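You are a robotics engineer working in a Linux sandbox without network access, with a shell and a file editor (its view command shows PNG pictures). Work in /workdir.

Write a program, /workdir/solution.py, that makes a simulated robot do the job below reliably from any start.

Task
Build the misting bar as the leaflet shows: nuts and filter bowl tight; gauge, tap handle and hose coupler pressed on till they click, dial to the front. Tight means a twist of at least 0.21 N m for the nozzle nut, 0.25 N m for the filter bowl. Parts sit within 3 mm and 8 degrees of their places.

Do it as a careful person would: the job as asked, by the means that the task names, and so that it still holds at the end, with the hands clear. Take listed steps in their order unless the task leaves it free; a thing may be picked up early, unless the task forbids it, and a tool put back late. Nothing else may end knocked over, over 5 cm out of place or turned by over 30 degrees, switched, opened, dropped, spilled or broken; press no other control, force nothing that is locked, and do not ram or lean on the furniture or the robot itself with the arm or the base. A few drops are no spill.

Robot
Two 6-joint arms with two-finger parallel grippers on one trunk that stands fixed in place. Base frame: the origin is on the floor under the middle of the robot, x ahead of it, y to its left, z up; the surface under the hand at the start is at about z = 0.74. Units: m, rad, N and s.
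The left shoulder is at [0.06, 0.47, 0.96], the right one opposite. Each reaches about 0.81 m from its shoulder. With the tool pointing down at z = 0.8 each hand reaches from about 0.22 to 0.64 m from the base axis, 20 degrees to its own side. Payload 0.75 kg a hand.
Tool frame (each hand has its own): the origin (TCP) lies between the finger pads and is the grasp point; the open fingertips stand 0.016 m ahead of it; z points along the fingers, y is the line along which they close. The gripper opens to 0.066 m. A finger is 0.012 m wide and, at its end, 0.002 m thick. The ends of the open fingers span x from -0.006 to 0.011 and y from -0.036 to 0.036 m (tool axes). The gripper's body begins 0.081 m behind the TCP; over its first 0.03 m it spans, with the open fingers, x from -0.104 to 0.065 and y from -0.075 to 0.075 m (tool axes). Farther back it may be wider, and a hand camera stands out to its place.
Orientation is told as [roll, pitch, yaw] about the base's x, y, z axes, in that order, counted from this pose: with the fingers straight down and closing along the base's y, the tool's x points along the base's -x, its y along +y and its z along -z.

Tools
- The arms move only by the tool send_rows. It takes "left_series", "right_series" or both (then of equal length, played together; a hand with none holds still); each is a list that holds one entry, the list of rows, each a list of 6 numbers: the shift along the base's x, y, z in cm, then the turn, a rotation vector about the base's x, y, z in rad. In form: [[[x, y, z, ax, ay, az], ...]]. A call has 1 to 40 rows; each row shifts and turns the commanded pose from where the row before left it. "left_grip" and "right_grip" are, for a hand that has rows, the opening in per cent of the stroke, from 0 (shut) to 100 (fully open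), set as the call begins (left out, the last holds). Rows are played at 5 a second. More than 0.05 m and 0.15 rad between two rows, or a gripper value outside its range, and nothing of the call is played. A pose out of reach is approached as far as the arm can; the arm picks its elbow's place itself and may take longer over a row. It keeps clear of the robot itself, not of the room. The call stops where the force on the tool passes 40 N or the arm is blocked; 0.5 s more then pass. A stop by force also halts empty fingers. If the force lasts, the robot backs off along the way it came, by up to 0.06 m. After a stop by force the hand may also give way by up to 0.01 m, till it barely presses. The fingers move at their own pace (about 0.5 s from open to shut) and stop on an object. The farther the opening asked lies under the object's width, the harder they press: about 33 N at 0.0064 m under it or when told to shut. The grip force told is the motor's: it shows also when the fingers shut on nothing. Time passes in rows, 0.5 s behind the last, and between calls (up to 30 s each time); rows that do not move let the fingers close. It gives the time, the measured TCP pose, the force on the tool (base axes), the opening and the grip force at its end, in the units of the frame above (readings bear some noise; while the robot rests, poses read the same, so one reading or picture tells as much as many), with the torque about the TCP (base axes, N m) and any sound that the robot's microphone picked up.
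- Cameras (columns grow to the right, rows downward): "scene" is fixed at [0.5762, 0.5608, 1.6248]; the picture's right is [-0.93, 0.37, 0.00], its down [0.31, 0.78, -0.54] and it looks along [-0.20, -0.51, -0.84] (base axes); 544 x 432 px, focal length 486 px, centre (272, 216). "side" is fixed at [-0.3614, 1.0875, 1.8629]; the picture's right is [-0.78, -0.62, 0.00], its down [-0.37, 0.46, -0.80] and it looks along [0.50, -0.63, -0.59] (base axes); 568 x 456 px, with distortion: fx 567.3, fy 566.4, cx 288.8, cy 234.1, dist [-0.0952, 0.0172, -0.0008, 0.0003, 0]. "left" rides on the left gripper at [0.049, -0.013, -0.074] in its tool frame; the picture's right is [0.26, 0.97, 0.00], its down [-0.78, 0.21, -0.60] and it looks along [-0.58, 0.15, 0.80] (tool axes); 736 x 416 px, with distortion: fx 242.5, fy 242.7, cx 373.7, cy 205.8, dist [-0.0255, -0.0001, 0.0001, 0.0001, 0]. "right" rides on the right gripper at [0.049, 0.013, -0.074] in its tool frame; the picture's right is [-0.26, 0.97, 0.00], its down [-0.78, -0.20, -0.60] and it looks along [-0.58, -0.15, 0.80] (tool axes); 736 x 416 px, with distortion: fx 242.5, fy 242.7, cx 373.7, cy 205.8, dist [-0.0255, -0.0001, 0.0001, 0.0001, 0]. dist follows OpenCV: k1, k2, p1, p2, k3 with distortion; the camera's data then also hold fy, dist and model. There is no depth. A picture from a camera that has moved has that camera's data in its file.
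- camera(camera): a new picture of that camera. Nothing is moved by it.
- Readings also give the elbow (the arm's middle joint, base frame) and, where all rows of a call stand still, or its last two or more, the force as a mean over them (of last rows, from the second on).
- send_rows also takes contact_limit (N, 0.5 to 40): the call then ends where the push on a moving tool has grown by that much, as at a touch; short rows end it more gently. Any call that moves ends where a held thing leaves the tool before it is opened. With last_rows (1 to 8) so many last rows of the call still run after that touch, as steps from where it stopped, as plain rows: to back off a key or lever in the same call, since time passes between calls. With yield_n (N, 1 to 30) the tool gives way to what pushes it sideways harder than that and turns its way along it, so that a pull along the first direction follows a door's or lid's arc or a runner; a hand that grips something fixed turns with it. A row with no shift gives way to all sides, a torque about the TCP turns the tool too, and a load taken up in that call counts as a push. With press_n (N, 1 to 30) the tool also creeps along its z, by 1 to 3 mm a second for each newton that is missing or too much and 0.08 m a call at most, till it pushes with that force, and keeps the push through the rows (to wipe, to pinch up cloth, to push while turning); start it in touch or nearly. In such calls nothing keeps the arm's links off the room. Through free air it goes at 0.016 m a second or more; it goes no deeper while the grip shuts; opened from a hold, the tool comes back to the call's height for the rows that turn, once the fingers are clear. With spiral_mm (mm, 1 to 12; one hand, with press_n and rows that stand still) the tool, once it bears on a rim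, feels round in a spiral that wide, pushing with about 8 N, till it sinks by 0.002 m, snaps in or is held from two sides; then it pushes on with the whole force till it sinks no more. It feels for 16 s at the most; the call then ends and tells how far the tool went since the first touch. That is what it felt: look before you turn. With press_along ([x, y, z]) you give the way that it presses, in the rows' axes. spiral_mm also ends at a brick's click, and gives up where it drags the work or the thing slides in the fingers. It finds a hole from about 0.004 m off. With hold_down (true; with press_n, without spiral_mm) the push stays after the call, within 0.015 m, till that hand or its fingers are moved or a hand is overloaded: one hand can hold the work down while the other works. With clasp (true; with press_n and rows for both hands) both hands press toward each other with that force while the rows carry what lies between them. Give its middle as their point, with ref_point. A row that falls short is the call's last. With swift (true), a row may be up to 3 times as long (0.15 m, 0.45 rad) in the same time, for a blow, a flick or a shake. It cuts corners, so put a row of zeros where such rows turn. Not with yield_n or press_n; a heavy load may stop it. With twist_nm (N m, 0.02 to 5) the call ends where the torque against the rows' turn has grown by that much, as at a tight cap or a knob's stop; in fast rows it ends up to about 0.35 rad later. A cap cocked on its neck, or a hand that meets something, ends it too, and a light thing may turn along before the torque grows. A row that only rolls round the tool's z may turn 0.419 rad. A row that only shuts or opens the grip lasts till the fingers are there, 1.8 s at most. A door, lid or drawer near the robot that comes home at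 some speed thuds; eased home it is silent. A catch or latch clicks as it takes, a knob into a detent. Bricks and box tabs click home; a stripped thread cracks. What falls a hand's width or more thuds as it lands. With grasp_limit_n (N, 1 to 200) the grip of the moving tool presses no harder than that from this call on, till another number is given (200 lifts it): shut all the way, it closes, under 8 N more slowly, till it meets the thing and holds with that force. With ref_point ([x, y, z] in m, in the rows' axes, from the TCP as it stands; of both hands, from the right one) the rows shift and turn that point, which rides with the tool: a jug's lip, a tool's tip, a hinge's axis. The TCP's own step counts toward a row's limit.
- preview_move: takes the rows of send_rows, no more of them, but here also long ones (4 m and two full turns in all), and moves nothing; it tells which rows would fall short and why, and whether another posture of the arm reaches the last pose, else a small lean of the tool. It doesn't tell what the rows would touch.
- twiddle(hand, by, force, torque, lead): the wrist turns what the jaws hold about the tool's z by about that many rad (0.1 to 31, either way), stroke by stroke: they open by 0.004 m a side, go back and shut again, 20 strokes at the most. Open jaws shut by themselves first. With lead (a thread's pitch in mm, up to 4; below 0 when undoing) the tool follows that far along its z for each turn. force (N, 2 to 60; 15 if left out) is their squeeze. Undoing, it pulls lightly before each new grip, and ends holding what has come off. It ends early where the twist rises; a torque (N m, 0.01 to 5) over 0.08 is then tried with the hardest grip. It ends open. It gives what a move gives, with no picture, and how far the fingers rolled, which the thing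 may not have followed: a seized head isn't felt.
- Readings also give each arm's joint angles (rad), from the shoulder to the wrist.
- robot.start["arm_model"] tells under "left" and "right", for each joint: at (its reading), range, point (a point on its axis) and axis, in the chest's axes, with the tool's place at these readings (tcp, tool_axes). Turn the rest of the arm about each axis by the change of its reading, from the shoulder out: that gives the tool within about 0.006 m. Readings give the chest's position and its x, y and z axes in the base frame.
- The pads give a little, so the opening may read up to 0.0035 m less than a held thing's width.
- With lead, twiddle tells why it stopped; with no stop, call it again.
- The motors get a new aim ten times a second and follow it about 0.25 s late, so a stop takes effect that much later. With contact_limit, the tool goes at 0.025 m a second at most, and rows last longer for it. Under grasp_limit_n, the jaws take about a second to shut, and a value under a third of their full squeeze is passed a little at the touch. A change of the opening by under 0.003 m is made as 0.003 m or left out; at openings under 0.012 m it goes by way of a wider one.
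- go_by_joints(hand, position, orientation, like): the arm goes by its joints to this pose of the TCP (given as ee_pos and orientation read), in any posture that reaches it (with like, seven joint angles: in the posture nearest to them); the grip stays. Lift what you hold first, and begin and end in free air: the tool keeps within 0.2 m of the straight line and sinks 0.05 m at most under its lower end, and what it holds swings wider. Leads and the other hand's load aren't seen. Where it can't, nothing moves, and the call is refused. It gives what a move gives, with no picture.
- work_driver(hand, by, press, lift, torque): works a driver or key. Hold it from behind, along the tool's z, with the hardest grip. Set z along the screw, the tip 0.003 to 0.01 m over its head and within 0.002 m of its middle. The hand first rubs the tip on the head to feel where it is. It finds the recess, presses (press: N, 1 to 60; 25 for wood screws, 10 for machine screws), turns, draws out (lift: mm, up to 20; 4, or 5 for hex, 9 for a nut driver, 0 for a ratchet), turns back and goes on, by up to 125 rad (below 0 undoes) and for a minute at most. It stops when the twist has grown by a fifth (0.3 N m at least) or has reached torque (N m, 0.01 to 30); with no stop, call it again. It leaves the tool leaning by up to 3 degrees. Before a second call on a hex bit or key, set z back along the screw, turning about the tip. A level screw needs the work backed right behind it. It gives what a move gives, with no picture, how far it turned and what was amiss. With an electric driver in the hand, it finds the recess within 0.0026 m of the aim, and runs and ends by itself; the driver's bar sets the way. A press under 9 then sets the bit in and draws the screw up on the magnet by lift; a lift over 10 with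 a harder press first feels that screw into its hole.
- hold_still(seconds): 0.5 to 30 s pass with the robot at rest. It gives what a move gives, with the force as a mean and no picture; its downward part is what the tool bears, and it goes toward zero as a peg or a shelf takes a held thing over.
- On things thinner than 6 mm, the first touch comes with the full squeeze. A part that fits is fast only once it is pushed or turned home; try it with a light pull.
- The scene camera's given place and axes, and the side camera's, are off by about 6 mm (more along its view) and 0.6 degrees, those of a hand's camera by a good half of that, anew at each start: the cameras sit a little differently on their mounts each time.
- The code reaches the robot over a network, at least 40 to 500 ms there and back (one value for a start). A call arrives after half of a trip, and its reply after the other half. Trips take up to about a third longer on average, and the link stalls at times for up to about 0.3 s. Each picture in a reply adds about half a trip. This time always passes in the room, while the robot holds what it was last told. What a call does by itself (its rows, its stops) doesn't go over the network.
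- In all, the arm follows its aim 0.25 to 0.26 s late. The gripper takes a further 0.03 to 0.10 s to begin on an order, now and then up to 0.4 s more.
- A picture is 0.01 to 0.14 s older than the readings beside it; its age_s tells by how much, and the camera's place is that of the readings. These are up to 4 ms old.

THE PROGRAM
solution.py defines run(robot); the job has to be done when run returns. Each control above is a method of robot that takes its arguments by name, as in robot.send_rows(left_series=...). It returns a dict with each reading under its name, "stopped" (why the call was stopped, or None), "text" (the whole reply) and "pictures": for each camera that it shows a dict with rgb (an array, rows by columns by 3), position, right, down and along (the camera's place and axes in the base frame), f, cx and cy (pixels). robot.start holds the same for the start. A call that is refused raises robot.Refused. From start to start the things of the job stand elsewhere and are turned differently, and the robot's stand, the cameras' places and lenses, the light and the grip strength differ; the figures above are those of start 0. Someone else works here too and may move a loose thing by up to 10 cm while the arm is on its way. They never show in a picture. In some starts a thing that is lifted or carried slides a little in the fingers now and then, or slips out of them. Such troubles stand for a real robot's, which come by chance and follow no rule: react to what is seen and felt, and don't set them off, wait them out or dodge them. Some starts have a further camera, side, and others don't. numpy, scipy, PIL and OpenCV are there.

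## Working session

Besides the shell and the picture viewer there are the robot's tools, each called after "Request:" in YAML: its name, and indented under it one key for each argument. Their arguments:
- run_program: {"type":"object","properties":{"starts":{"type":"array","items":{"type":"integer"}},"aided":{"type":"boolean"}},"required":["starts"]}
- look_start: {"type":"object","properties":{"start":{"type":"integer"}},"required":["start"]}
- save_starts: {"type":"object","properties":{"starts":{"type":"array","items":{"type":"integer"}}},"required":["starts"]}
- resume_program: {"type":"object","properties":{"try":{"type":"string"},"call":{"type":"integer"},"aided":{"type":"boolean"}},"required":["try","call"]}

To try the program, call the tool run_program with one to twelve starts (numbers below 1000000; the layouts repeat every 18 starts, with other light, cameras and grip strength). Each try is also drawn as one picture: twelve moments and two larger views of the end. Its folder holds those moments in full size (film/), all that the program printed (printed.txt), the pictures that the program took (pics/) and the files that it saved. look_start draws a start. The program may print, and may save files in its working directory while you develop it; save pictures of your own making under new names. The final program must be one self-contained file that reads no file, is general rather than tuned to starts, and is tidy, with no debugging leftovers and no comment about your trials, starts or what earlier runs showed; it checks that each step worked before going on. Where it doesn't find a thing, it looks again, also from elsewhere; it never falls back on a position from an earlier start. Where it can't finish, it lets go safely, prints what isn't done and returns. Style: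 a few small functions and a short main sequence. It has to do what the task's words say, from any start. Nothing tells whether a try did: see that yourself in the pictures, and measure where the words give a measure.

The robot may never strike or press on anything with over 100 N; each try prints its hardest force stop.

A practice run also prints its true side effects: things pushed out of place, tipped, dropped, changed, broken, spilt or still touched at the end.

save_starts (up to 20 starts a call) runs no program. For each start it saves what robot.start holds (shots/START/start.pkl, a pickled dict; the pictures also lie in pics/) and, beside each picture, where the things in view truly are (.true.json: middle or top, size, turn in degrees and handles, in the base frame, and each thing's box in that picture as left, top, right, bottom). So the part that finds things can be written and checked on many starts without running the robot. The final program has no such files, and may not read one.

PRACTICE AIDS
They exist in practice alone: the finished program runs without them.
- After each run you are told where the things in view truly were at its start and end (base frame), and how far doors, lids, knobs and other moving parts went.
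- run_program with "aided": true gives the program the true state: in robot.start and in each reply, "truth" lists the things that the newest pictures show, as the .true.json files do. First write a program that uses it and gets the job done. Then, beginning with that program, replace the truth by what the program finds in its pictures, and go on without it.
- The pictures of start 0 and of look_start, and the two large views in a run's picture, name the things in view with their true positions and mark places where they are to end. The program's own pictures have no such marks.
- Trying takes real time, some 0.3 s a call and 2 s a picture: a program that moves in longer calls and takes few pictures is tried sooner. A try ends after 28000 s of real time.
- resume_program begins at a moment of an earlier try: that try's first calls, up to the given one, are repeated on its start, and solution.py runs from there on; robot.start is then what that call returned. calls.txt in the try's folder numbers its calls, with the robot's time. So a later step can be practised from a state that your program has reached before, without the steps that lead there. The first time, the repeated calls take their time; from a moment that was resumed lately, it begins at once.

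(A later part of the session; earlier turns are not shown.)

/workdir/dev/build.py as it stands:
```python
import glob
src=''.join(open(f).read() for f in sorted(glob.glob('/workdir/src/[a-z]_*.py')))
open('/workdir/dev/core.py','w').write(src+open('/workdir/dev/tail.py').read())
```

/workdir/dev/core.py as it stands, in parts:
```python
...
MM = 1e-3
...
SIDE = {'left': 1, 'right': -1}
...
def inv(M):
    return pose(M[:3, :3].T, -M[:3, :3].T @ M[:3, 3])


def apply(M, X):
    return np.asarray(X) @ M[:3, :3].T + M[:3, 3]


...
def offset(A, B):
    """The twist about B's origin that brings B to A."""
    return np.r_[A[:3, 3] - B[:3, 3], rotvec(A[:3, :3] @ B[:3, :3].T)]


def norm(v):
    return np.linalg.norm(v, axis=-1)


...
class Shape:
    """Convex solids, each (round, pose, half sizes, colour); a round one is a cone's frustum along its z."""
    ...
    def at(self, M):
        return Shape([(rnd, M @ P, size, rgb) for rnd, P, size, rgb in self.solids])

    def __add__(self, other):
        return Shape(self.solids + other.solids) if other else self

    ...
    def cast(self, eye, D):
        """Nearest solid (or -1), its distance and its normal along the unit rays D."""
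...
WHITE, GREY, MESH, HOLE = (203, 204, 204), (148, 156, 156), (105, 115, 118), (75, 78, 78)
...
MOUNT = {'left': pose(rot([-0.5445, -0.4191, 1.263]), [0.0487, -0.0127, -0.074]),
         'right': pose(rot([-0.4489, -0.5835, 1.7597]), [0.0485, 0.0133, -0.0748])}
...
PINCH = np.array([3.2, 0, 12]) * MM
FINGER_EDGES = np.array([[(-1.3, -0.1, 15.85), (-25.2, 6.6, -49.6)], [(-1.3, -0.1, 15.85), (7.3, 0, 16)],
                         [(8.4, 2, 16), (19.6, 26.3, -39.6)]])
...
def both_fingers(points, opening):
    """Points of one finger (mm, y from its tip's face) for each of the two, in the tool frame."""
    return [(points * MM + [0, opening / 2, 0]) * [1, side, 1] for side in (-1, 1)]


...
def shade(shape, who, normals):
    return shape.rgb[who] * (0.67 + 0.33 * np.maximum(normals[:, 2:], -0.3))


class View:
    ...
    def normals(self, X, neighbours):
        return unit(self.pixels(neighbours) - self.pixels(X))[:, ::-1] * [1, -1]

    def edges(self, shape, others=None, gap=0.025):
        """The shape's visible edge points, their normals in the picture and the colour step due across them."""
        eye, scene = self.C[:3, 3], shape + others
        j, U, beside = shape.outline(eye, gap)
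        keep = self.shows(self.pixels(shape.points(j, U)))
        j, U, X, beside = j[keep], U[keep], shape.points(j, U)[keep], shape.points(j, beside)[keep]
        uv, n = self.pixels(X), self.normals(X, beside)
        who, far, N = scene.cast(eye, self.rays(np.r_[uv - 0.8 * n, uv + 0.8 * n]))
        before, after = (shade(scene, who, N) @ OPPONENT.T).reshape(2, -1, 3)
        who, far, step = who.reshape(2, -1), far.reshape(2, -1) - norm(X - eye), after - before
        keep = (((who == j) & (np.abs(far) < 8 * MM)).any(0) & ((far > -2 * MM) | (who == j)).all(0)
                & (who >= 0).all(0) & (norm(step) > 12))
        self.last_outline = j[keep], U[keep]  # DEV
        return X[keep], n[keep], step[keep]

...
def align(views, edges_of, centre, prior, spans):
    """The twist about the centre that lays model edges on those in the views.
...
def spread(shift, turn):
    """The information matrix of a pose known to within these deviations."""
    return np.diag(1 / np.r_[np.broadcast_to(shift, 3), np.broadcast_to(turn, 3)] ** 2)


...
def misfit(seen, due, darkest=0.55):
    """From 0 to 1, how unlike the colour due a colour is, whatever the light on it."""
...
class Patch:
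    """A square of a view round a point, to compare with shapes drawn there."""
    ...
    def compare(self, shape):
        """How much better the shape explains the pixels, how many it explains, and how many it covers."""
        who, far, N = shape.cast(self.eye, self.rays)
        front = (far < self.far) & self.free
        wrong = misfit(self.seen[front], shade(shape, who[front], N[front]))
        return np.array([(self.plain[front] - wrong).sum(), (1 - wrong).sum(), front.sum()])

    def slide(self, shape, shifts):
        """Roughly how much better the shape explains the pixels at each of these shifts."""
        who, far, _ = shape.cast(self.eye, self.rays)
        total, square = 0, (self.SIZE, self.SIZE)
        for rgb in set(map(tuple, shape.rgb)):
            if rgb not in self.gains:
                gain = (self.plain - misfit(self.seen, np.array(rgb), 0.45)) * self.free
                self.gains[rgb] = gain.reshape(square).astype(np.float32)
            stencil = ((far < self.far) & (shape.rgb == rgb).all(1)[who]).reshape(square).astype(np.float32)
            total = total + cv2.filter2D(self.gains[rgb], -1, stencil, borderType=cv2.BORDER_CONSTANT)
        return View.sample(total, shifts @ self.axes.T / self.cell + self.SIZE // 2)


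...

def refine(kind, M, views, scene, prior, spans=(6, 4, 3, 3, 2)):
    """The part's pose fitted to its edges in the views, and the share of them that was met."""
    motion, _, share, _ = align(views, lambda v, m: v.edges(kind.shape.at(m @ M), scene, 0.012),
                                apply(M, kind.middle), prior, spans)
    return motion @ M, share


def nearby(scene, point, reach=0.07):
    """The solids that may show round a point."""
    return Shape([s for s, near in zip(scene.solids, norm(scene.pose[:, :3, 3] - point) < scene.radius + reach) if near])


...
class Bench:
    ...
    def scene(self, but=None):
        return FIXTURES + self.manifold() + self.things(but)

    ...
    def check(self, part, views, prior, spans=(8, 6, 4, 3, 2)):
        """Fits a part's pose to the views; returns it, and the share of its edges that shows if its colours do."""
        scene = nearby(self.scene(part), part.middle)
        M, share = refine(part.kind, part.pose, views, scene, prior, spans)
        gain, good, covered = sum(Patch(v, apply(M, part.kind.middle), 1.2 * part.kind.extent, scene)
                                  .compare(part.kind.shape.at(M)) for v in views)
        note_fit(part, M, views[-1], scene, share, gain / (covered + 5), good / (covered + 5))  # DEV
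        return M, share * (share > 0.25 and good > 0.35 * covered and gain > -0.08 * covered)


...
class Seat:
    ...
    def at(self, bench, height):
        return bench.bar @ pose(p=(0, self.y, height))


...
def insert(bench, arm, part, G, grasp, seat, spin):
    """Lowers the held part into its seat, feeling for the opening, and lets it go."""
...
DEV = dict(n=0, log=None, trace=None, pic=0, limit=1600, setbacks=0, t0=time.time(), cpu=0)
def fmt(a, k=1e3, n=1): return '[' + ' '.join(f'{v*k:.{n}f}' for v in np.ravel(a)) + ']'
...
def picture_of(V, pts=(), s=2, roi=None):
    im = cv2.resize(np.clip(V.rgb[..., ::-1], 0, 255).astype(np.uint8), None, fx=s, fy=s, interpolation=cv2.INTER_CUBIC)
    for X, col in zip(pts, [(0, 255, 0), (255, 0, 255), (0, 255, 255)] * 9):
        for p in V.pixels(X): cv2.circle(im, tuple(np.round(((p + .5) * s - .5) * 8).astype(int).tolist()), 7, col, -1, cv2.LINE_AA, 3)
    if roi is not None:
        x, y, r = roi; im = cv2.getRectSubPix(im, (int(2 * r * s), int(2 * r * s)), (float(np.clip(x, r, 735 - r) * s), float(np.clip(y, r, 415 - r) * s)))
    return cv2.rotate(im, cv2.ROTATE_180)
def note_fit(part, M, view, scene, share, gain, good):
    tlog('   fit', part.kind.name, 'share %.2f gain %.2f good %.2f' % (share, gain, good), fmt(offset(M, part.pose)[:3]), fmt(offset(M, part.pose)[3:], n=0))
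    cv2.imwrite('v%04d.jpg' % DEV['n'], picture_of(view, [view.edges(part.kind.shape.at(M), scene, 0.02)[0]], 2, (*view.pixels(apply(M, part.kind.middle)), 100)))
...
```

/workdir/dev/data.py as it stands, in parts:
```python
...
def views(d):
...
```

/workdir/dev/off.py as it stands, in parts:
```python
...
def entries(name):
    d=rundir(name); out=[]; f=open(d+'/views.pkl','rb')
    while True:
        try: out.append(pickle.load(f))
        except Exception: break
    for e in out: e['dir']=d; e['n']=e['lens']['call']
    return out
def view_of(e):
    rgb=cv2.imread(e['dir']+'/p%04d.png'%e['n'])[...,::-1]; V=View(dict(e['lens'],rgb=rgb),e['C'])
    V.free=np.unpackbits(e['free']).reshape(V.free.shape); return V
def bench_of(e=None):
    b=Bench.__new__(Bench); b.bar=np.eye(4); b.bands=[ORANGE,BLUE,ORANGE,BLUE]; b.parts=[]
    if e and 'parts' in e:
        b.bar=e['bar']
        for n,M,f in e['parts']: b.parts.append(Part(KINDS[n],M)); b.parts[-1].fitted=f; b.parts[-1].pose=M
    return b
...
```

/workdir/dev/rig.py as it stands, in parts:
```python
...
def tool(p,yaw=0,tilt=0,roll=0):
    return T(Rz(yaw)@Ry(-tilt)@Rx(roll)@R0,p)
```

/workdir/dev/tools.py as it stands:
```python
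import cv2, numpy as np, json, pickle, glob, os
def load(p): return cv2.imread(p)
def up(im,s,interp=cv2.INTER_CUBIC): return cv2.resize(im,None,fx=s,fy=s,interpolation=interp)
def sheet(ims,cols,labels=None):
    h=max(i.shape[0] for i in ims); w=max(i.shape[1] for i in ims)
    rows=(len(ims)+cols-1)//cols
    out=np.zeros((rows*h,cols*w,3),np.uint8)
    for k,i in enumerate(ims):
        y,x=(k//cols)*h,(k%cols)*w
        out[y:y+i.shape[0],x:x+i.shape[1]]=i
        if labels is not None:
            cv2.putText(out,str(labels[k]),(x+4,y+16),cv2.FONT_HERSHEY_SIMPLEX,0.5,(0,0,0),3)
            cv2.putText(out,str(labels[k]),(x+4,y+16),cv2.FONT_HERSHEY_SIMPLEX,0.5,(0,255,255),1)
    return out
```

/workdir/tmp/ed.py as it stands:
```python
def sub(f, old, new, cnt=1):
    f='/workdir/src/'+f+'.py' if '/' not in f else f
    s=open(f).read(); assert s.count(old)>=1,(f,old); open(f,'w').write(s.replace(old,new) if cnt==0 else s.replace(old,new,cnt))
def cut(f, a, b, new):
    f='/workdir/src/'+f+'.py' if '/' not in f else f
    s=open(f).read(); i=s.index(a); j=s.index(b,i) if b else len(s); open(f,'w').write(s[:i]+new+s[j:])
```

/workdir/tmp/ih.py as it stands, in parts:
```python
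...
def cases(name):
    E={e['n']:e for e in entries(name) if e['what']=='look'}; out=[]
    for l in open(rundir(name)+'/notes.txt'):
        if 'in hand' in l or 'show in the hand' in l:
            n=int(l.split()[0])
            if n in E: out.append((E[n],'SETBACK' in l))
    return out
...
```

```bash
cd /workdir/tmp; python - <<'E'
from ed import *
sub('a_base','''    def __add__(self, other):''','''    def lit(self, light):
        return Shape([(rnd, P, size, light * np.array(rgb)) for rnd, P, size, rgb in self.solids])

    def __add__(self, other):''')
sub('c_vision','''    return shape.rgb[who] * (0.67 + 0.33 * np.maximum(normals[:, 2:], -0.3))''','''    return np.where(who[:, None] < 0, GREY, shape.rgb[who] * (0.67 + 0.33 * np.maximum(normals[:, 2:], -0.3)))''')
sub('c_vision','''        keep = (((who == j) & (np.abs(far) < 8 * MM)).any(0) & ((far > -2 * MM) | (who == j)).all(0)
                & (who >= 0).all(0) & (norm(step) > 12))''','''        keep = ((who == j) & (np.abs(far) < 8 * MM)).any(0) & ((far > -2 * MM) | (who == j)).all(0) & (norm(step) > 12)''')
sub('e_find','''    def slide(self, shape, shifts):''','''    def light(self, shape):
        """How bright the shape shows, as a share of its brightness in the open."""
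        who, far, N = shape.cast(self.eye, self.rays)
        front = (far < self.far) & self.free
        seen, due = self.seen[front], shade(shape, who[front], N[front])
        alike = misfit(seen, due, 0.25) < 0.5
        if alike.sum() <= 0.3 * len(alike):
            return 1
        return np.clip(np.median(seen[alike].sum(1) / due[alike].sum(1)), 0.3, 1)

    def slide(self, shape, shifts):''')
sub('e_find','''def refine(kind, M, views, scene, prior, spans=(6, 4, 3, 3, 2)):
    """The part's pose fitted to its edges in the views, and the share of them that was met."""
    motion, _, share, _ = align(views, lambda v, m: v.edges(kind.shape.at(m @ M), scene, 0.012),''','''def refine(kind, M, views, scene, prior, spans=(6, 4, 3, 3, 2), light=1):
    """The part's pose fitted to its edges in the views, and the share of them that was met."""
    shape = kind.shape.lit(light)
    motion, _, share, _ = align(views, lambda v, m: v.edges(shape.at(m @ M), scene, 0.012),''')
cut('h_bench','''        scene = nearby(self.scene(part), part.middle)
        M, share''',None,'''        kind, scene = part.kind, nearby(self.scene(part), part.middle)
        light = np.mean([Patch(v, part.middle, 1.2 * kind.extent, scene).light(kind.shape.at(part.pose)) for v in views])
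        M, share = refine(kind, part.pose, views, scene, prior, spans, light)
        gain, good, covered = sum(Patch(v, apply(M, kind.middle), 1.2 * kind.extent, scene)
                                  .compare(kind.shape.lit(light).at(M)) for v in views)
        note_fit(part, M, views[-1], scene, share, gain / (covered + 5), good / (covered + 5))  # DEV
        return M, share * (share > 0.25 and good > 0.35 * covered and gain > -0.08 * covered)
''')
E
cd ..; python tmp/ih.py 025_0,025_2,025_4,025_8,025_13,025_15 0.45 > tmp/ih_new.txt;  cat tmp/ih_new.txt | awk '{for(i=1;i<=NF;i++) if($i=="shown") print $(i+1)}' | sort -n | awk '{a[NR]=$1} END{print NR, a[1],a[int(NR*.1)],a[int(NR*.25)],a[int(NR*.5)],a[int(NR*.75)]}'; awk '{for(i=1;i<=NF;i++) if($i=="shown" && ($(i+1)<0.45 || $3=="BAD")) print}' tmp/ih_new.txt
```

```text
145 0.00 0.35 0.51 0.63 0.80
025_0 36     tip strainer  0 shown 0.42 0.42 0.48 0.47 gain 0.49 good 0.62 [-1.2 -0.8 -0.9] [-3 -1 1]
025_0 1126     gauge         2 shown 0.26 0.12 0.25 0.26 gain 0.49 good 0.85 [1.1 -0.1 -2.2] [0 32 -5]
025_0 1252     tap handle    0 shown 0.35 0.35 0.37 0.38 gain 0.78 good 0.80 [0.7 -0.3 -0.1] [-3 -1 5]
025_2 272     blue nozzle   0 shown 0.36 0.36 0.41 0.42 gain 0.39 good 0.59 [0.2 0.2 0.4] [-0 -3 1]
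025_2 1133     tap handle    0 shown 0.00 0.22 0.21 0.21 gain 0.89 good 0.90 [-0.3 0.4 -0.2] [-0 -2 4]
025_4 98     tip strainer  0 shown 0.44 0.44 0.52 0.52 gain 0.65 good 0.73 [-0.2 -0.1 -0.1] [-1 -1 -0]
025_4 181 BAD blue nozzle   0 shown 0.00 0.06 0.06 0.06 gain 0.49 good 0.65 [-0.3 0.0 0.1] [-0 -1 0]
025_4 211     blue nozzle   0 shown 0.42 0.42 0.42 0.42 gain 0.56 good 0.65 [-0.2 0.1 -0.3] [3 -0 1]
025_8 37     tip strainer  0 shown 0.32 0.32 0.30 0.31 gain 0.66 good 0.70 [-0.1 -1.0 0.3] [-3 -0 0]
025_8 61 BAD tip strainer  2 shown 0.30 0.13 0.28 0.30 gain 0.60 good 0.69 [2.6 -1.0 0.8] [4 107 -1]
025_8 93 BAD tip strainer  0 shown 0.33 0.33 0.32 0.36 gain 0.71 good 0.75 [0.4 -0.6 0.3] [-2 -0 -0]
025_8 124 BAD tip strainer  0 shown 0.00 0.13 0.14 0.14 gain 0.48 good 0.63 [-0.1 -0.4 0.1] [1 -1 -0]
025_8 153 BAD tip strainer  0 shown 0.00 0.07 0.11 0.11 gain 0.43 good 0.57 [-0.1 -0.0 0.2] [-0 0 -0]
025_8 185 BAD tip strainer  2 shown 0.43 0.29 0.42 0.43 gain 0.64 good 0.69 [1.0 -1.0 0.5] [-6 33 0]
025_8 218 BAD tip strainer  1 shown 0.44 0.18 0.44 0.43 gain 0.75 good 0.76 [-1.1 -0.9 2.4] [-9 29 -4]
025_8 248     tip strainer  0 shown 0.35 0.35 0.37 0.37 gain 0.54 good 0.72 [-0.2 -0.3 0.6] [-3 -1 1]
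025_8 280 BAD tip strainer  0 shown 0.40 0.40 0.46 0.46 gain 0.66 good 0.71 [0.7 -1.0 0.0] [-3 -1 0]
025_13 131     tip strainer  0 shown 0.00 0.09 0.13 0.13 gain 0.46 good 0.63 [0.2 -0.2 0.2] [-1 -1 -1]
025_13 277     orange nozzle 2 shown 0.34 0.24 0.33 0.34 gain 0.65 good 0.65 [-1.8 -0.3 -1.1] [-3 -10 -5]
025_13 297 BAD blue nozzle   0 shown 0.76 0.76 0.67 0.69 gain 0.64 good 0.84 [1.1 0.6 1.5] [-0 -4 0]
025_13 326 BAD blue nozzle   0 shown 0.73 0.73 0.67 0.67 gain 0.64 good 0.83 [1.2 -1.2 0.8] [2 -3 -3]
025_13 357     blue nozzle   0 shown 0.44 0.44 0.41 0.44 gain 0.64 good 0.67 [-0.1 0.8 -0.3] [1 2 2]
025_13 1064     tap handle    2 shown 0.29 0.21 0.28 0.29 gain 0.81 good 0.84 [1.3 -0.2 -0.9] [-0 32 -10]
025_15 224 BAD orange nozzle 0 shown 0.00 0.21 0.20 0.21 gain 0.55 good 0.58 [0.6 -0.2 0.3] [0 1 0]
025_15 839     nozzle nut    0 shown 0.44 0.44 0.43 0.45 gain 0.53 good 0.68 [-0.1 -0.3 -0.5] [-1 -0 -0]
025_15 856     nozzle nut    0 shown 0.41 0.41 0.43 0.43 gain 0.55 good 0.69 [0.4 -0.8 -0.3] [-2 -0 -1]
```

View /workdir/tmp/a.png

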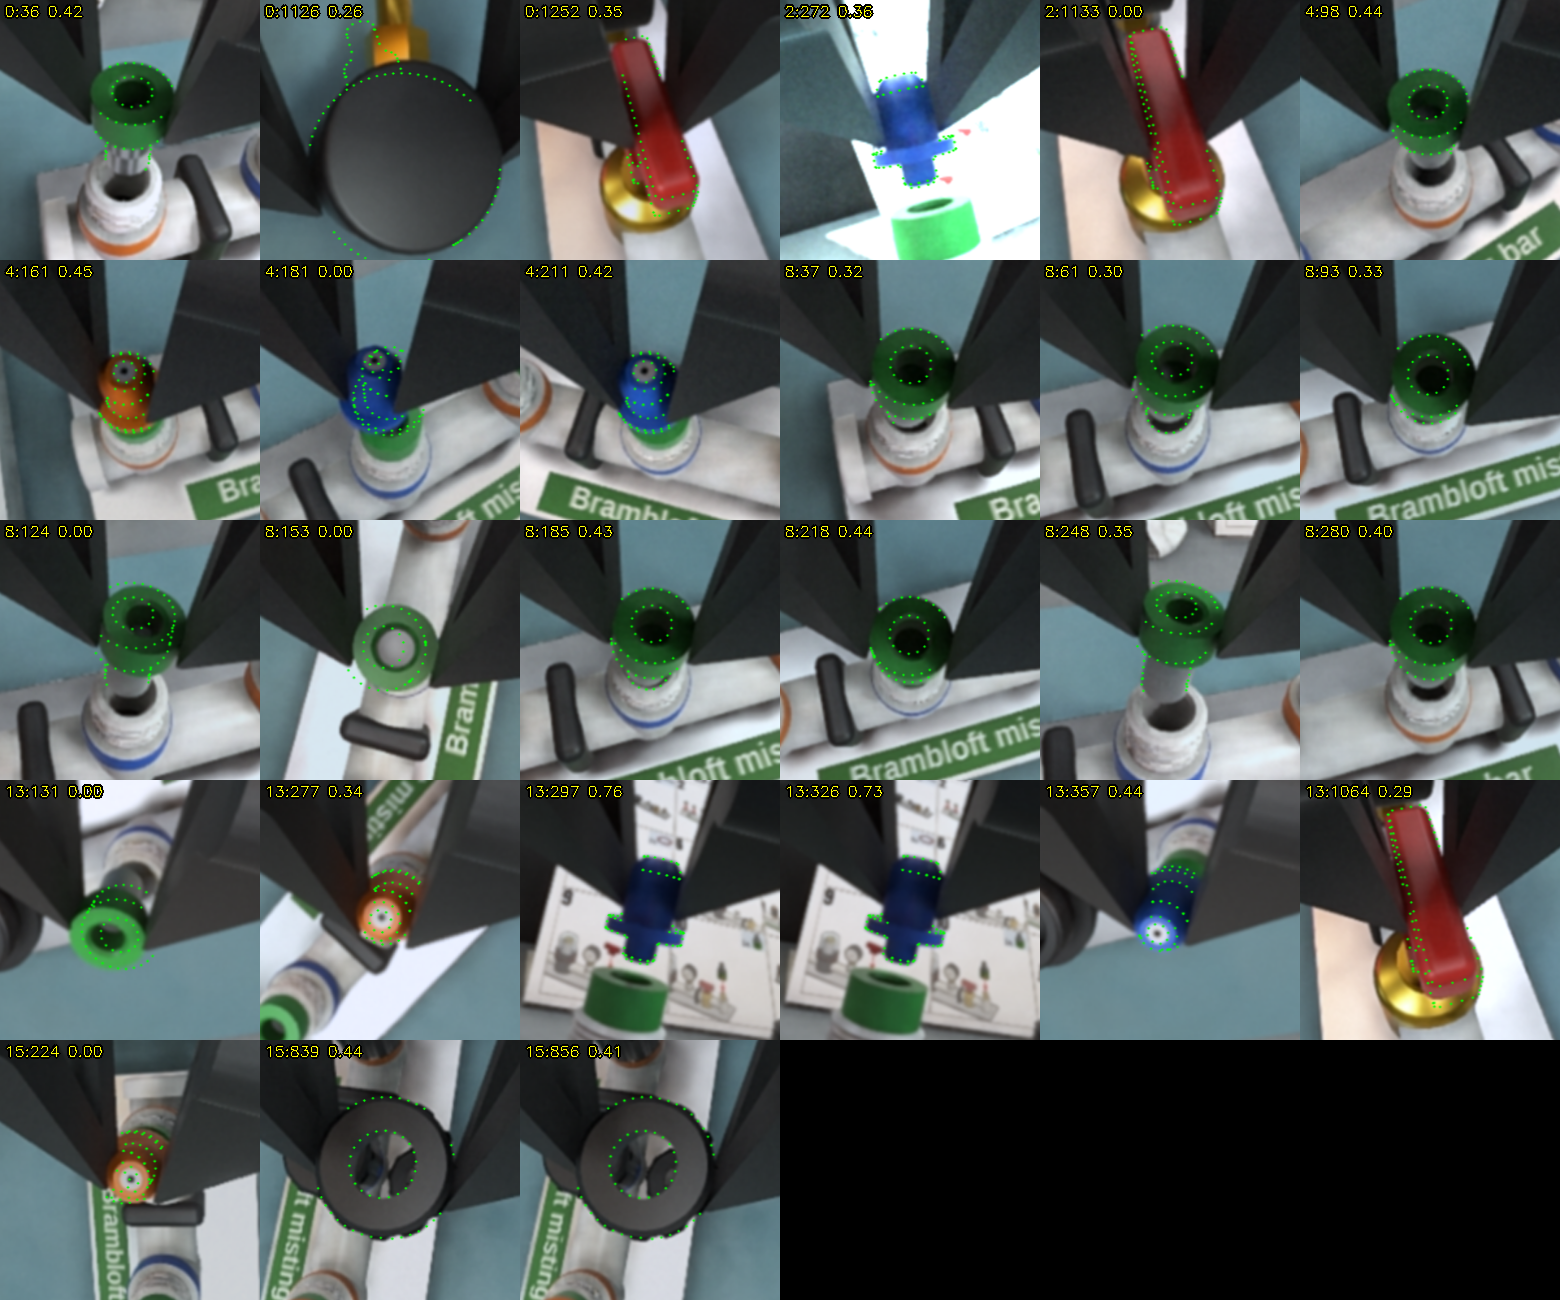

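```bash
cd /workdir; cat > tmp/ih2.py <<'E'
import sys; sys.path.insert(0,'/workdir/dev'); sys.path.insert(0,'/workdir/tmp')
from off import *
from ih import cases
for name in sys.argv[1].split(','):
    last=None
    for e,bad in cases(name):
        V=view_of(e); b=bench_of(e); tool=V.C@inv(e['mount']); 
        part=min(b.parts,key=lambda p:norm(p.middle-apply(tool,PINCH)))
        if last is not None and last[0]==part.kind.name and e['n']-last[1]<16: last=(part.kind.name,e['n']); continue
        last=(part.kind.name,e['n'])
        axes=np.kron(np.eye(2),tool[:3,:3])
        wide = axes @ spread([2 * MM, 3 * MM, 2 * MM], 0.02) @ axes.T
        M,sh=b.check(part,[V],wide,(12,8,6,4,3,2))
        hz={'tip strainer':24.5,'nozzle nut':12,'filter screen':42,'filter bowl':40,'gauge':42.5,'tap handle':18,'hose coupler':15}.get(part.kind.name,16.5)*MM
        y0,y1=(apply(inv(tool)@P,[0,0,hz]) for P in (part.pose,M))
        print(name,e['hand'][0],e['n'],'BAD' if bad else '   ',part.kind.name[:13].ljust(13),'shown %.2f'%sh,'pred',fmt(y0),'seen',fmt(y1),'w',fmt(e['width']),flush=True)
E
(python tmp/ih2.py 025_0,025_2,025_4 > tmp/o1.txt & sleep 3; python tmp/ih2.py 025_8,025_13,025_15 > tmp/o2.txt; wait); cat tmp/o1.txt tmp/o2.txt
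```

```text
025_0 l 36     tip strainer  shown 0.40 pred [4.1 0.9 11.4] seen [3.0 -0.0 10.4] w [17.5]
025_0 l 65     tip strainer  shown 0.68 pred [3.3 0.1 12.0] seen [3.7 0.1 12.6] w [17.5]
025_0 l 96     tip strainer  shown 0.64 pred [2.7 0.1 10.8] seen [3.5 -0.1 10.8] w [17.5]
025_0 l 125     tip strainer  shown 0.67 pred [3.8 0.0 12.2] seen [3.8 -0.3 12.0] w [17.9]
025_0 l 179     orange nozzle shown 0.57 pred [4.3 -0.4 11.2] seen [2.6 -0.0 10.7] w [11.4]
025_0 l 204     blue nozzle   shown 0.55 pred [4.7 0.5 11.3] seen [3.8 -0.1 10.8] w [11.6]
025_0 l 249     orange nozzle shown 0.59 pred [3.3 -1.0 13.1] seen [3.3 0.1 13.7] w [11.4]
025_0 l 270     blue nozzle   shown 0.50 pred [3.5 -0.2 11.0] seen [3.7 0.0 11.5] w [11.7]
025_0 l 292     nozzle nut    shown 0.66 pred [4.6 -1.6 11.6] seen [4.5 0.1 11.1] w [28.1]
025_0 l 417     nozzle nut    shown 0.88 pred [4.3 2.4 12.6] seen [3.1 0.2 11.2] w [28.7]
025_0 l 572     nozzle nut    shown 0.87 pred [5.1 -0.4 11.9] seen [2.5 0.1 11.9] w [28.2]
025_0 l 741     nozzle nut    shown 0.91 pred [4.5 -0.1 10.8] seen [3.5 0.2 10.8] w [28.3]
025_0 r 856     sealing ring  shown 0.93 pred [3.5 -23.6 -0.9] seen [3.8 -22.6 -0.9] w [4.9]
025_0 r 880     filter screen shown 0.63 pred [5.0 0.5 11.4] seen [3.5 0.1 9.8] w [24.1]
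025_0 r 909     filter bowl   shown 0.55 pred [3.9 -1.3 12.4] seen [2.8 -0.1 11.2] w [44.6]
025_0 r 995     gauge         shown 0.77 pred [2.8 0.4 11.5] seen [2.5 -0.1 12.9] w [40.0]
025_0 r 1126     gauge         shown 0.00 pred [4.1 0.6 11.9] seen [4.5 -0.5 10.6] w [41.9]
025_0 r 1162     gauge         shown 0.96 pred [1.9 0.4 15.2] seen [2.6 -0.2 14.8] w [40.0]
025_0 r 1186     gauge         shown 0.79 pred [3.0 -0.1 11.7] seen [3.3 -0.1 12.1] w [40.3]
025_0 r 1231     tap handle    shown 0.54 pred [5.0 0.6 13.7] seen [4.8 0.0 13.5] w [42.9]
025_0 r 1252     tap handle    shown 0.37 pred [3.1 0.5 11.1] seen [3.7 0.1 11.6] w [9.7]
025_0 r 1292     hose coupler  shown 0.58 pred [2.5 -0.2 11.5] seen [2.9 -0.3 11.7] w [26.8]
025_2 l 38     tip strainer  shown 0.47 pred [3.5 -0.4 12.4] seen [3.4 0.0 11.9] w [18.0]
025_2 l 65     tip strainer  shown 0.55 pred [4.7 -1.2 12.5] seen [4.0 -0.0 12.3] w [17.6]
025_2 l 96     tip strainer  shown 0.67 pred [4.3 0.5 11.4] seen [4.1 0.0 10.9] w [17.6]
025_2 l 140     tip strainer  shown 0.71 pred [2.8 1.8 11.5] seen [3.8 -0.0 12.1] w [17.6]
025_2 l 171     orange nozzle shown 0.58 pred [3.0 -0.1 11.0] seen [3.1 0.0 10.5] w [11.5]
025_2 l 196     blue nozzle   shown 0.55 pred [3.3 0.2 12.3] seen [2.5 0.0 12.1] w [11.5]
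025_2 l 219     orange nozzle shown 0.58 pred [2.4 -0.6 11.3] seen [2.5 0.2 11.5] w [11.5]
025_2 l 245     blue nozzle   shown 0.93 pred [3.2 1.6 14.7] seen [3.4 0.2 17.1] w [17.6]
025_2 r 272     blue nozzle   shown 0.36 pred [1.8 -0.3 14.5] seen [2.0 -0.2 14.8] w [11.5]
025_2 l 306     nozzle nut    shown 0.63 pred [2.5 0.4 13.0] seen [2.6 0.2 12.3] w [28.8]
025_2 l 395     nozzle nut    shown 0.85 pred [4.6 0.5 10.9] seen [3.7 0.2 10.1] w [28.8]
025_2 l 500     nozzle nut    shown 0.82 pred [3.8 -1.1 13.2] seen [3.1 0.2 12.2] w [28.8]
025_2 l 642     nozzle nut    shown 0.84 pred [3.5 -1.0 14.1] seen [2.6 0.2 14.4] w [28.1]
025_2 r 758     sealing ring  shown 0.84 pred [3.3 -22.6 -1.5] seen [4.0 -22.1 -4.2] w [5.0]
025_2 r 785     filter screen shown 0.60 pred [2.5 0.9 13.4] seen [2.7 -0.2 13.7] w [23.8]
025_2 r 816     filter bowl   shown 0.69 pred [1.4 0.4 11.6] seen [2.7 0.1 11.4] w [43.9]
025_2 r 928     gauge         shown 0.49 pred [2.4 -0.5 15.5] seen [2.1 0.0 16.7] w [40.3]
025_2 r 969     gauge         shown 0.92 pred [4.5 -0.9 17.3] seen [2.0 -0.0 17.6] w [40.3]
025_2 r 1009     gauge         shown 0.91 pred [3.8 0.7 13.5] seen [3.7 0.1 13.5] w [40.3]
025_2 r 1031     gauge         shown 0.96 pred [2.6 0.8 10.9] seen [2.4 -0.1 11.0] w [40.3]
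025_2 r 1066     gauge         shown 0.60 pred [2.1 0.0 11.3] seen [2.1 0.1 12.4] w [40.3]
025_2 r 1095     gauge         shown 0.81 pred [3.7 -0.3 11.5] seen [3.1 -0.1 11.8] w [40.3]
025_2 r 1133     tap handle    shown 0.29 pred [2.6 -0.8 10.4] seen [3.0 0.1 9.4] w [9.7]
025_2 r 1173     hose coupler  shown 0.57 pred [3.0 0.9 12.4] seen [2.6 -0.7 13.8] w [26.6]
025_4 l 37     tip strainer  shown 0.48 pred [3.8 -0.5 11.7] seen [3.4 -0.1 12.2] w [17.6]
025_4 l 67     tip strainer  shown 0.45 pred [2.1 0.3 12.5] seen [2.0 -0.0 12.3] w [17.6]
025_4 l 98     tip strainer  shown 0.46 pred [2.6 0.1 11.2] seen [2.4 -0.0 11.1] w [17.8]
025_4 l 130     tip strainer  shown 0.61 pred [3.6 -0.6 13.4] seen [3.0 0.0 13.2] w [17.8]
025_4 l 161     orange nozzle shown 0.46 pred [2.7 -0.6 10.9] seen [2.4 0.0 10.8] w [11.7]
025_4 l 181 BAD blue nozzle   shown 0.49 pred [2.8 -3.6 12.0] seen [2.9 0.0 12.5] w [11.7]
025_4 l 211     blue nozzle   shown 0.43 pred [3.1 -0.2 10.2] seen [2.9 -0.0 9.9] w [11.7]
025_4 l 247     blue nozzle   shown 0.51 pred [3.8 0.2 12.5] seen [4.1 -0.1 12.4] w [11.7]
025_4 l 269     orange nozzle shown 0.50 pred [5.1 0.1 11.3] seen [4.5 0.0 10.7] w [11.4]
025_8 l 37     tip strainer  shown 0.40 pred [3.4 0.2 11.6] seen [3.4 -1.4 11.5] w [17.8]
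025_8 l 61 BAD tip strainer  shown 0.39 pred [2.4 0.8 10.2] seen [2.6 -1.4 10.7] w [17.8]
025_8 l 93 BAD tip strainer  shown 0.57 pred [0.7 0.3 11.4] seen [0.4 -1.5 11.5] w [17.8]
025_8 l 124 BAD tip strainer  shown 0.40 pred [2.6 1.6 10.3] seen [3.2 -1.3 10.0] w [18.2]
025_8 l 153 BAD tip strainer  shown 0.50 pred [3.1 1.1 11.9] seen [2.8 -1.6 11.0] w [17.8]
025_8 l 185 BAD tip strainer  shown 0.51 pred [3.4 0.3 12.7] seen [3.7 -1.4 12.8] w [17.8]
025_8 l 218 BAD tip strainer  shown 0.55 pred [2.5 0.5 12.9] seen [2.5 -1.6 12.4] w [17.8]
025_8 l 248     tip strainer  shown 0.40 pred [3.0 0.8 11.1] seen [3.3 -1.3 11.3] w [17.8]
025_8 l 280 BAD tip strainer  shown 0.38 pred [3.2 -0.0 10.7] seen [4.1 -1.5 10.3] w [17.8]
025_13 l 35     tip strainer  shown 0.51 pred [4.8 -0.3 12.2] seen [3.8 -0.0 12.5] w [17.5]
025_13 l 75     tip strainer  shown 0.48 pred [2.1 -0.8 10.6] seen [3.0 0.1 10.6] w [17.9]
025_13 l 103     tip strainer  shown 0.81 pred [3.7 -0.1 10.6] seen [3.9 -0.0 11.2] w [17.5]
025_13 l 131     tip strainer  shown 0.57 pred [4.4 -2.7 14.9] seen [5.2 0.3 16.7] w [17.5]
025_13 l 216     orange nozzle shown 0.51 pred [3.6 -0.1 12.3] seen [3.3 -0.0 12.2] w [11.3]
025_13 l 241     blue nozzle   shown 0.61 pred [5.4 -0.4 11.4] seen [4.3 0.1 12.2] w [11.3]
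025_13 l 277     orange nozzle shown 0.53 pred [4.7 0.5 12.2] seen [2.1 0.1 11.7] w [11.7]
025_13 l 297 BAD blue nozzle   shown 0.76 pred [3.0 -0.4 12.4] seen [4.0 0.3 14.0] w [11.7]
025_13 l 326 BAD blue nozzle   shown 0.71 pred [3.4 1.5 12.7] seen [4.7 0.3 13.2] w [11.3]
025_13 l 357     blue nozzle   shown 0.46 pred [3.9 -1.0 13.5] seen [3.8 -0.0 13.1] w [11.7]
025_13 l 378     nozzle nut    shown 0.90 pred [4.6 -0.0 11.2] seen [3.2 0.2 10.5] w [28.9]
025_13 l 462     nozzle nut    shown 0.87 pred [4.3 0.5 10.8] seen [3.8 0.2 10.4] w [28.5]
025_13 l 591     nozzle nut    shown 0.88 pred [5.4 -0.0 11.5] seen [4.5 0.2 10.7] w [28.5]
025_13 l 751     nozzle nut    shown 0.86 pred [3.8 0.4 10.3] seen [3.0 0.2 10.5] w [28.5]
025_13 r 850     sealing ring  shown 0.77 pred [2.9 23.0 -2.4] seen [3.5 22.9 -3.3] w [5.5]
025_13 r 871     filter screen shown 0.65 pred [3.1 -0.1 11.5] seen [2.6 -0.1 12.0] w [24.2]
025_13 r 894     filter bowl   shown 0.77 pred [2.5 0.0 12.4] seen [2.8 0.1 11.2] w [43.7]
025_13 r 984     gauge         shown 0.79 pred [2.9 0.3 12.1] seen [2.7 -0.1 12.2] w [40.2]
025_13 r 1023     tap handle    shown 0.60 pred [3.7 0.3 14.8] seen [3.4 -0.1 14.3] w [42.9]
025_13 r 1045     tap handle    shown 0.65 pred [5.9 -0.5 14.7] seen [5.5 -0.1 12.8] w [42.9]
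025_13 r 1064     tap handle    shown 0.00 pred [3.1 -0.2 11.0] seen [3.2 -0.6 11.1] w [9.7]
025_13 r 1098     hose coupler  shown 0.61 pred [3.7 -0.1 11.1] seen [3.9 -0.4 12.1] w [26.5]
025_15 l 34     tip strainer  shown 0.47 pred [3.8 0.1 11.7] seen [3.5 -0.1 11.8] w [17.7]
025_15 l 62     tip strainer  shown 0.53 pred [5.7 -0.1 12.4] seen [4.9 -0.1 12.4] w [17.5]
025_15 l 91     tip strainer  shown 0.62 pred [4.7 0.1 12.2] seen [4.9 -0.1 10.8] w [17.7]
025_15 l 120     tip strainer  shown 0.69 pred [2.4 -1.7 9.9] seen [3.3 -0.5 10.7] w [17.7]
025_15 l 144     tip strainer  shown 0.61 pred [3.3 -0.4 10.7] seen [3.5 -0.6 10.8] w [17.7]
025_15 l 162     tip strainer  shown 0.54 pred [3.5 -0.7 10.9] seen [3.2 -0.0 11.3] w [17.7]
025_15 l 180     tip strainer  shown 0.60 pred [3.4 -0.2 11.2] seen [3.2 -0.1 11.1] w [17.7]
025_15 l 196     tip strainer  shown 0.50 pred [3.2 -0.0 11.4] seen [3.1 0.0 11.4] w [17.7]
025_15 l 224 BAD orange nozzle shown 0.00 pred [1.8 2.6 15.8] seen [2.5 2.4 16.0] w [11.6]
025_15 l 253     orange nozzle shown 0.61 pred [3.2 0.1 10.0] seen [3.2 -0.1 9.7] w [17.7]
025_15 l 277     blue nozzle   shown 0.55 pred [6.9 0.1 12.1] seen [5.5 0.0 12.0] w [11.7]
025_15 l 300     orange nozzle shown 0.78 pred [2.4 -0.9 14.9] seen [2.8 0.2 15.4] w [11.7]
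025_15 r 324     orange nozzle shown 0.60 pred [2.1 -0.2 10.1] seen [2.0 0.0 10.4] w [17.7]
025_15 l 350     blue nozzle   shown 0.54 pred [4.2 -1.7 12.5] seen [3.9 -0.1 12.4] w [11.7]
025_15 l 374     nozzle nut    shown 0.79 pred [3.3 0.9 11.5] seen [2.3 0.0 11.4] w [28.1]
025_15 l 456     nozzle nut    shown 0.88 pred [3.2 0.5 11.6] seen [2.4 0.0 11.2] w [28.1]
025_15 l 492     nozzle nut    shown 0.93 pred [4.1 0.4 10.1] seen [3.1 0.1 10.5] w [28.4]
025_15 l 632     nozzle nut    shown 0.86 pred [3.7 -0.3 11.1] seen [1.8 0.1 10.2] w [28.6]
025_15 l 765     nozzle nut    shown 0.51 pred [3.7 0.1 12.0] seen [3.6 0.1 11.6] w [28.1]
025_15 l 839     nozzle nut    shown 0.45 pred [3.3 0.4 12.8] seen [3.3 0.1 12.2] w [28.7]
025_15 l 856     nozzle nut    shown 0.45 pred [2.8 1.1 12.6] seen [3.5 -0.0 12.0] w [28.6]
025_15 l 893     nozzle nut    shown 0.83 pred [5.5 0.1 13.6] seen [2.4 0.1 12.8] w [28.6]
025_15 l 935     nozzle nut    shown 0.83 pred [2.4 0.0 12.9] seen [2.4 0.1 12.8] w [28.6]
025_15 l 955     nozzle nut    shown 0.82 pred [2.5 0.0 12.8] seen [2.3 0.0 12.9] w [28.4]
025_15 l 973     nozzle nut    shown 0.84 pred [2.4 0.0 12.9] seen [2.3 0.1 12.9] w [28.4]
025_15 l 991     nozzle nut    shown 0.84 pred [2.3 0.1 12.9] seen [2.3 0.1 12.9] w [28.4]
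025_15 l 1024     nozzle nut    shown 0.86 pred [2.3 0.0 12.9] seen [2.3 0.0 12.9] w [28.2]
```

```bash
cd /workdir; cat > tmp/mt.py <<'E'
import sys; sys.path.insert(0,'/workdir/dev')
from off import *
ims=[];names=[]
for t in sys.argv[1].split(','):
    name,n=t.split(':'); E=entries(name); e=[e for e in E if e['n']==int(n)][0]
    mount=[x for x in E if x.get('hand')==('left' if int(n)>12 else 'right')][0]['mount']
    V=view_of(e); V.C=mount; w=e.get('width',0.066)
    pts=[np.concatenate([a+np.linspace(0,1,20)[:,None]*(b-a) for a,b in lines]) for lines in both_fingers(FINGER_EDGES,w)]
    ims.append(picture_of(V,pts,2)[:600,300:1300]); names.append(t)
    print(t,fmt(offset(mount,MOUNT['left' if int(n)>12 else 'right'])))
cv2.imwrite('/workdir/tmp/a.png',sheet(ims,2,names))
E
python - <<'E'
import sys; sys.path.insert(0,'/workdir/dev')
from off import *
print([e['n'] for e in entries('025_8')][:14])
for s in (0,2,4,8,13,15):
    E=entries('025_%d'%s)
    for h in SIDE:
        m=[x for x in E if x.get('hand')==h]
        if m: print(s,h,fmt(offset(m[0]['mount'],MOUNT[h])))
E
python tmp/mt.py 025_8:14,025_8:18,025_8:22,025_8:61
```

```text
[3, 5, 7, 9, 11, 14, 16, 18, 20, 22, 24, 28, 37, 50]
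0 left [-2.5 -0.3 3.4 -3.3 -3.7 0.9]
0 right [-0.1 1.4 -1.1 1.1 -0.0 3.2]
2 left [-4.3 -1.8 -0.0 -5.2 3.7 4.7]
2 right [-3.4 -2.8 7.7 0.7 -0.6 -4.9]
4 left [0.4 -2.9 1.5 -4.2 -5.5 1.4]
4 right [-2.3 -1.3 -0.8 2.6 -9.0 8.5]
8 left [-6.1 3.4 1.7 -1.8 3.5 -3.2]
13 left [-0.3 -0.0 -0.1 -1.4 -0.2 4.5]
13 right [-2.5 -5.0 10.5 2.8 1.1 -2.0]
15 left [-0.4 -0.6 1.2 -4.4 -2.5 0.6]
15 right [2.4 0.9 -3.0 4.4 -0.6 2.7]
025_8:14 [-6.1 3.4 1.7 -1.8 3.5 -3.2]
025_8:18 [-6.1 3.4 1.7 -1.8 3.5 -3.2]
025_8:22 [-6.1 3.4 1.7 -1.8 3.5 -3.2]
025_8:61 [-6.1 3.4 1.7 -1.8 3.5 -3.2]
```

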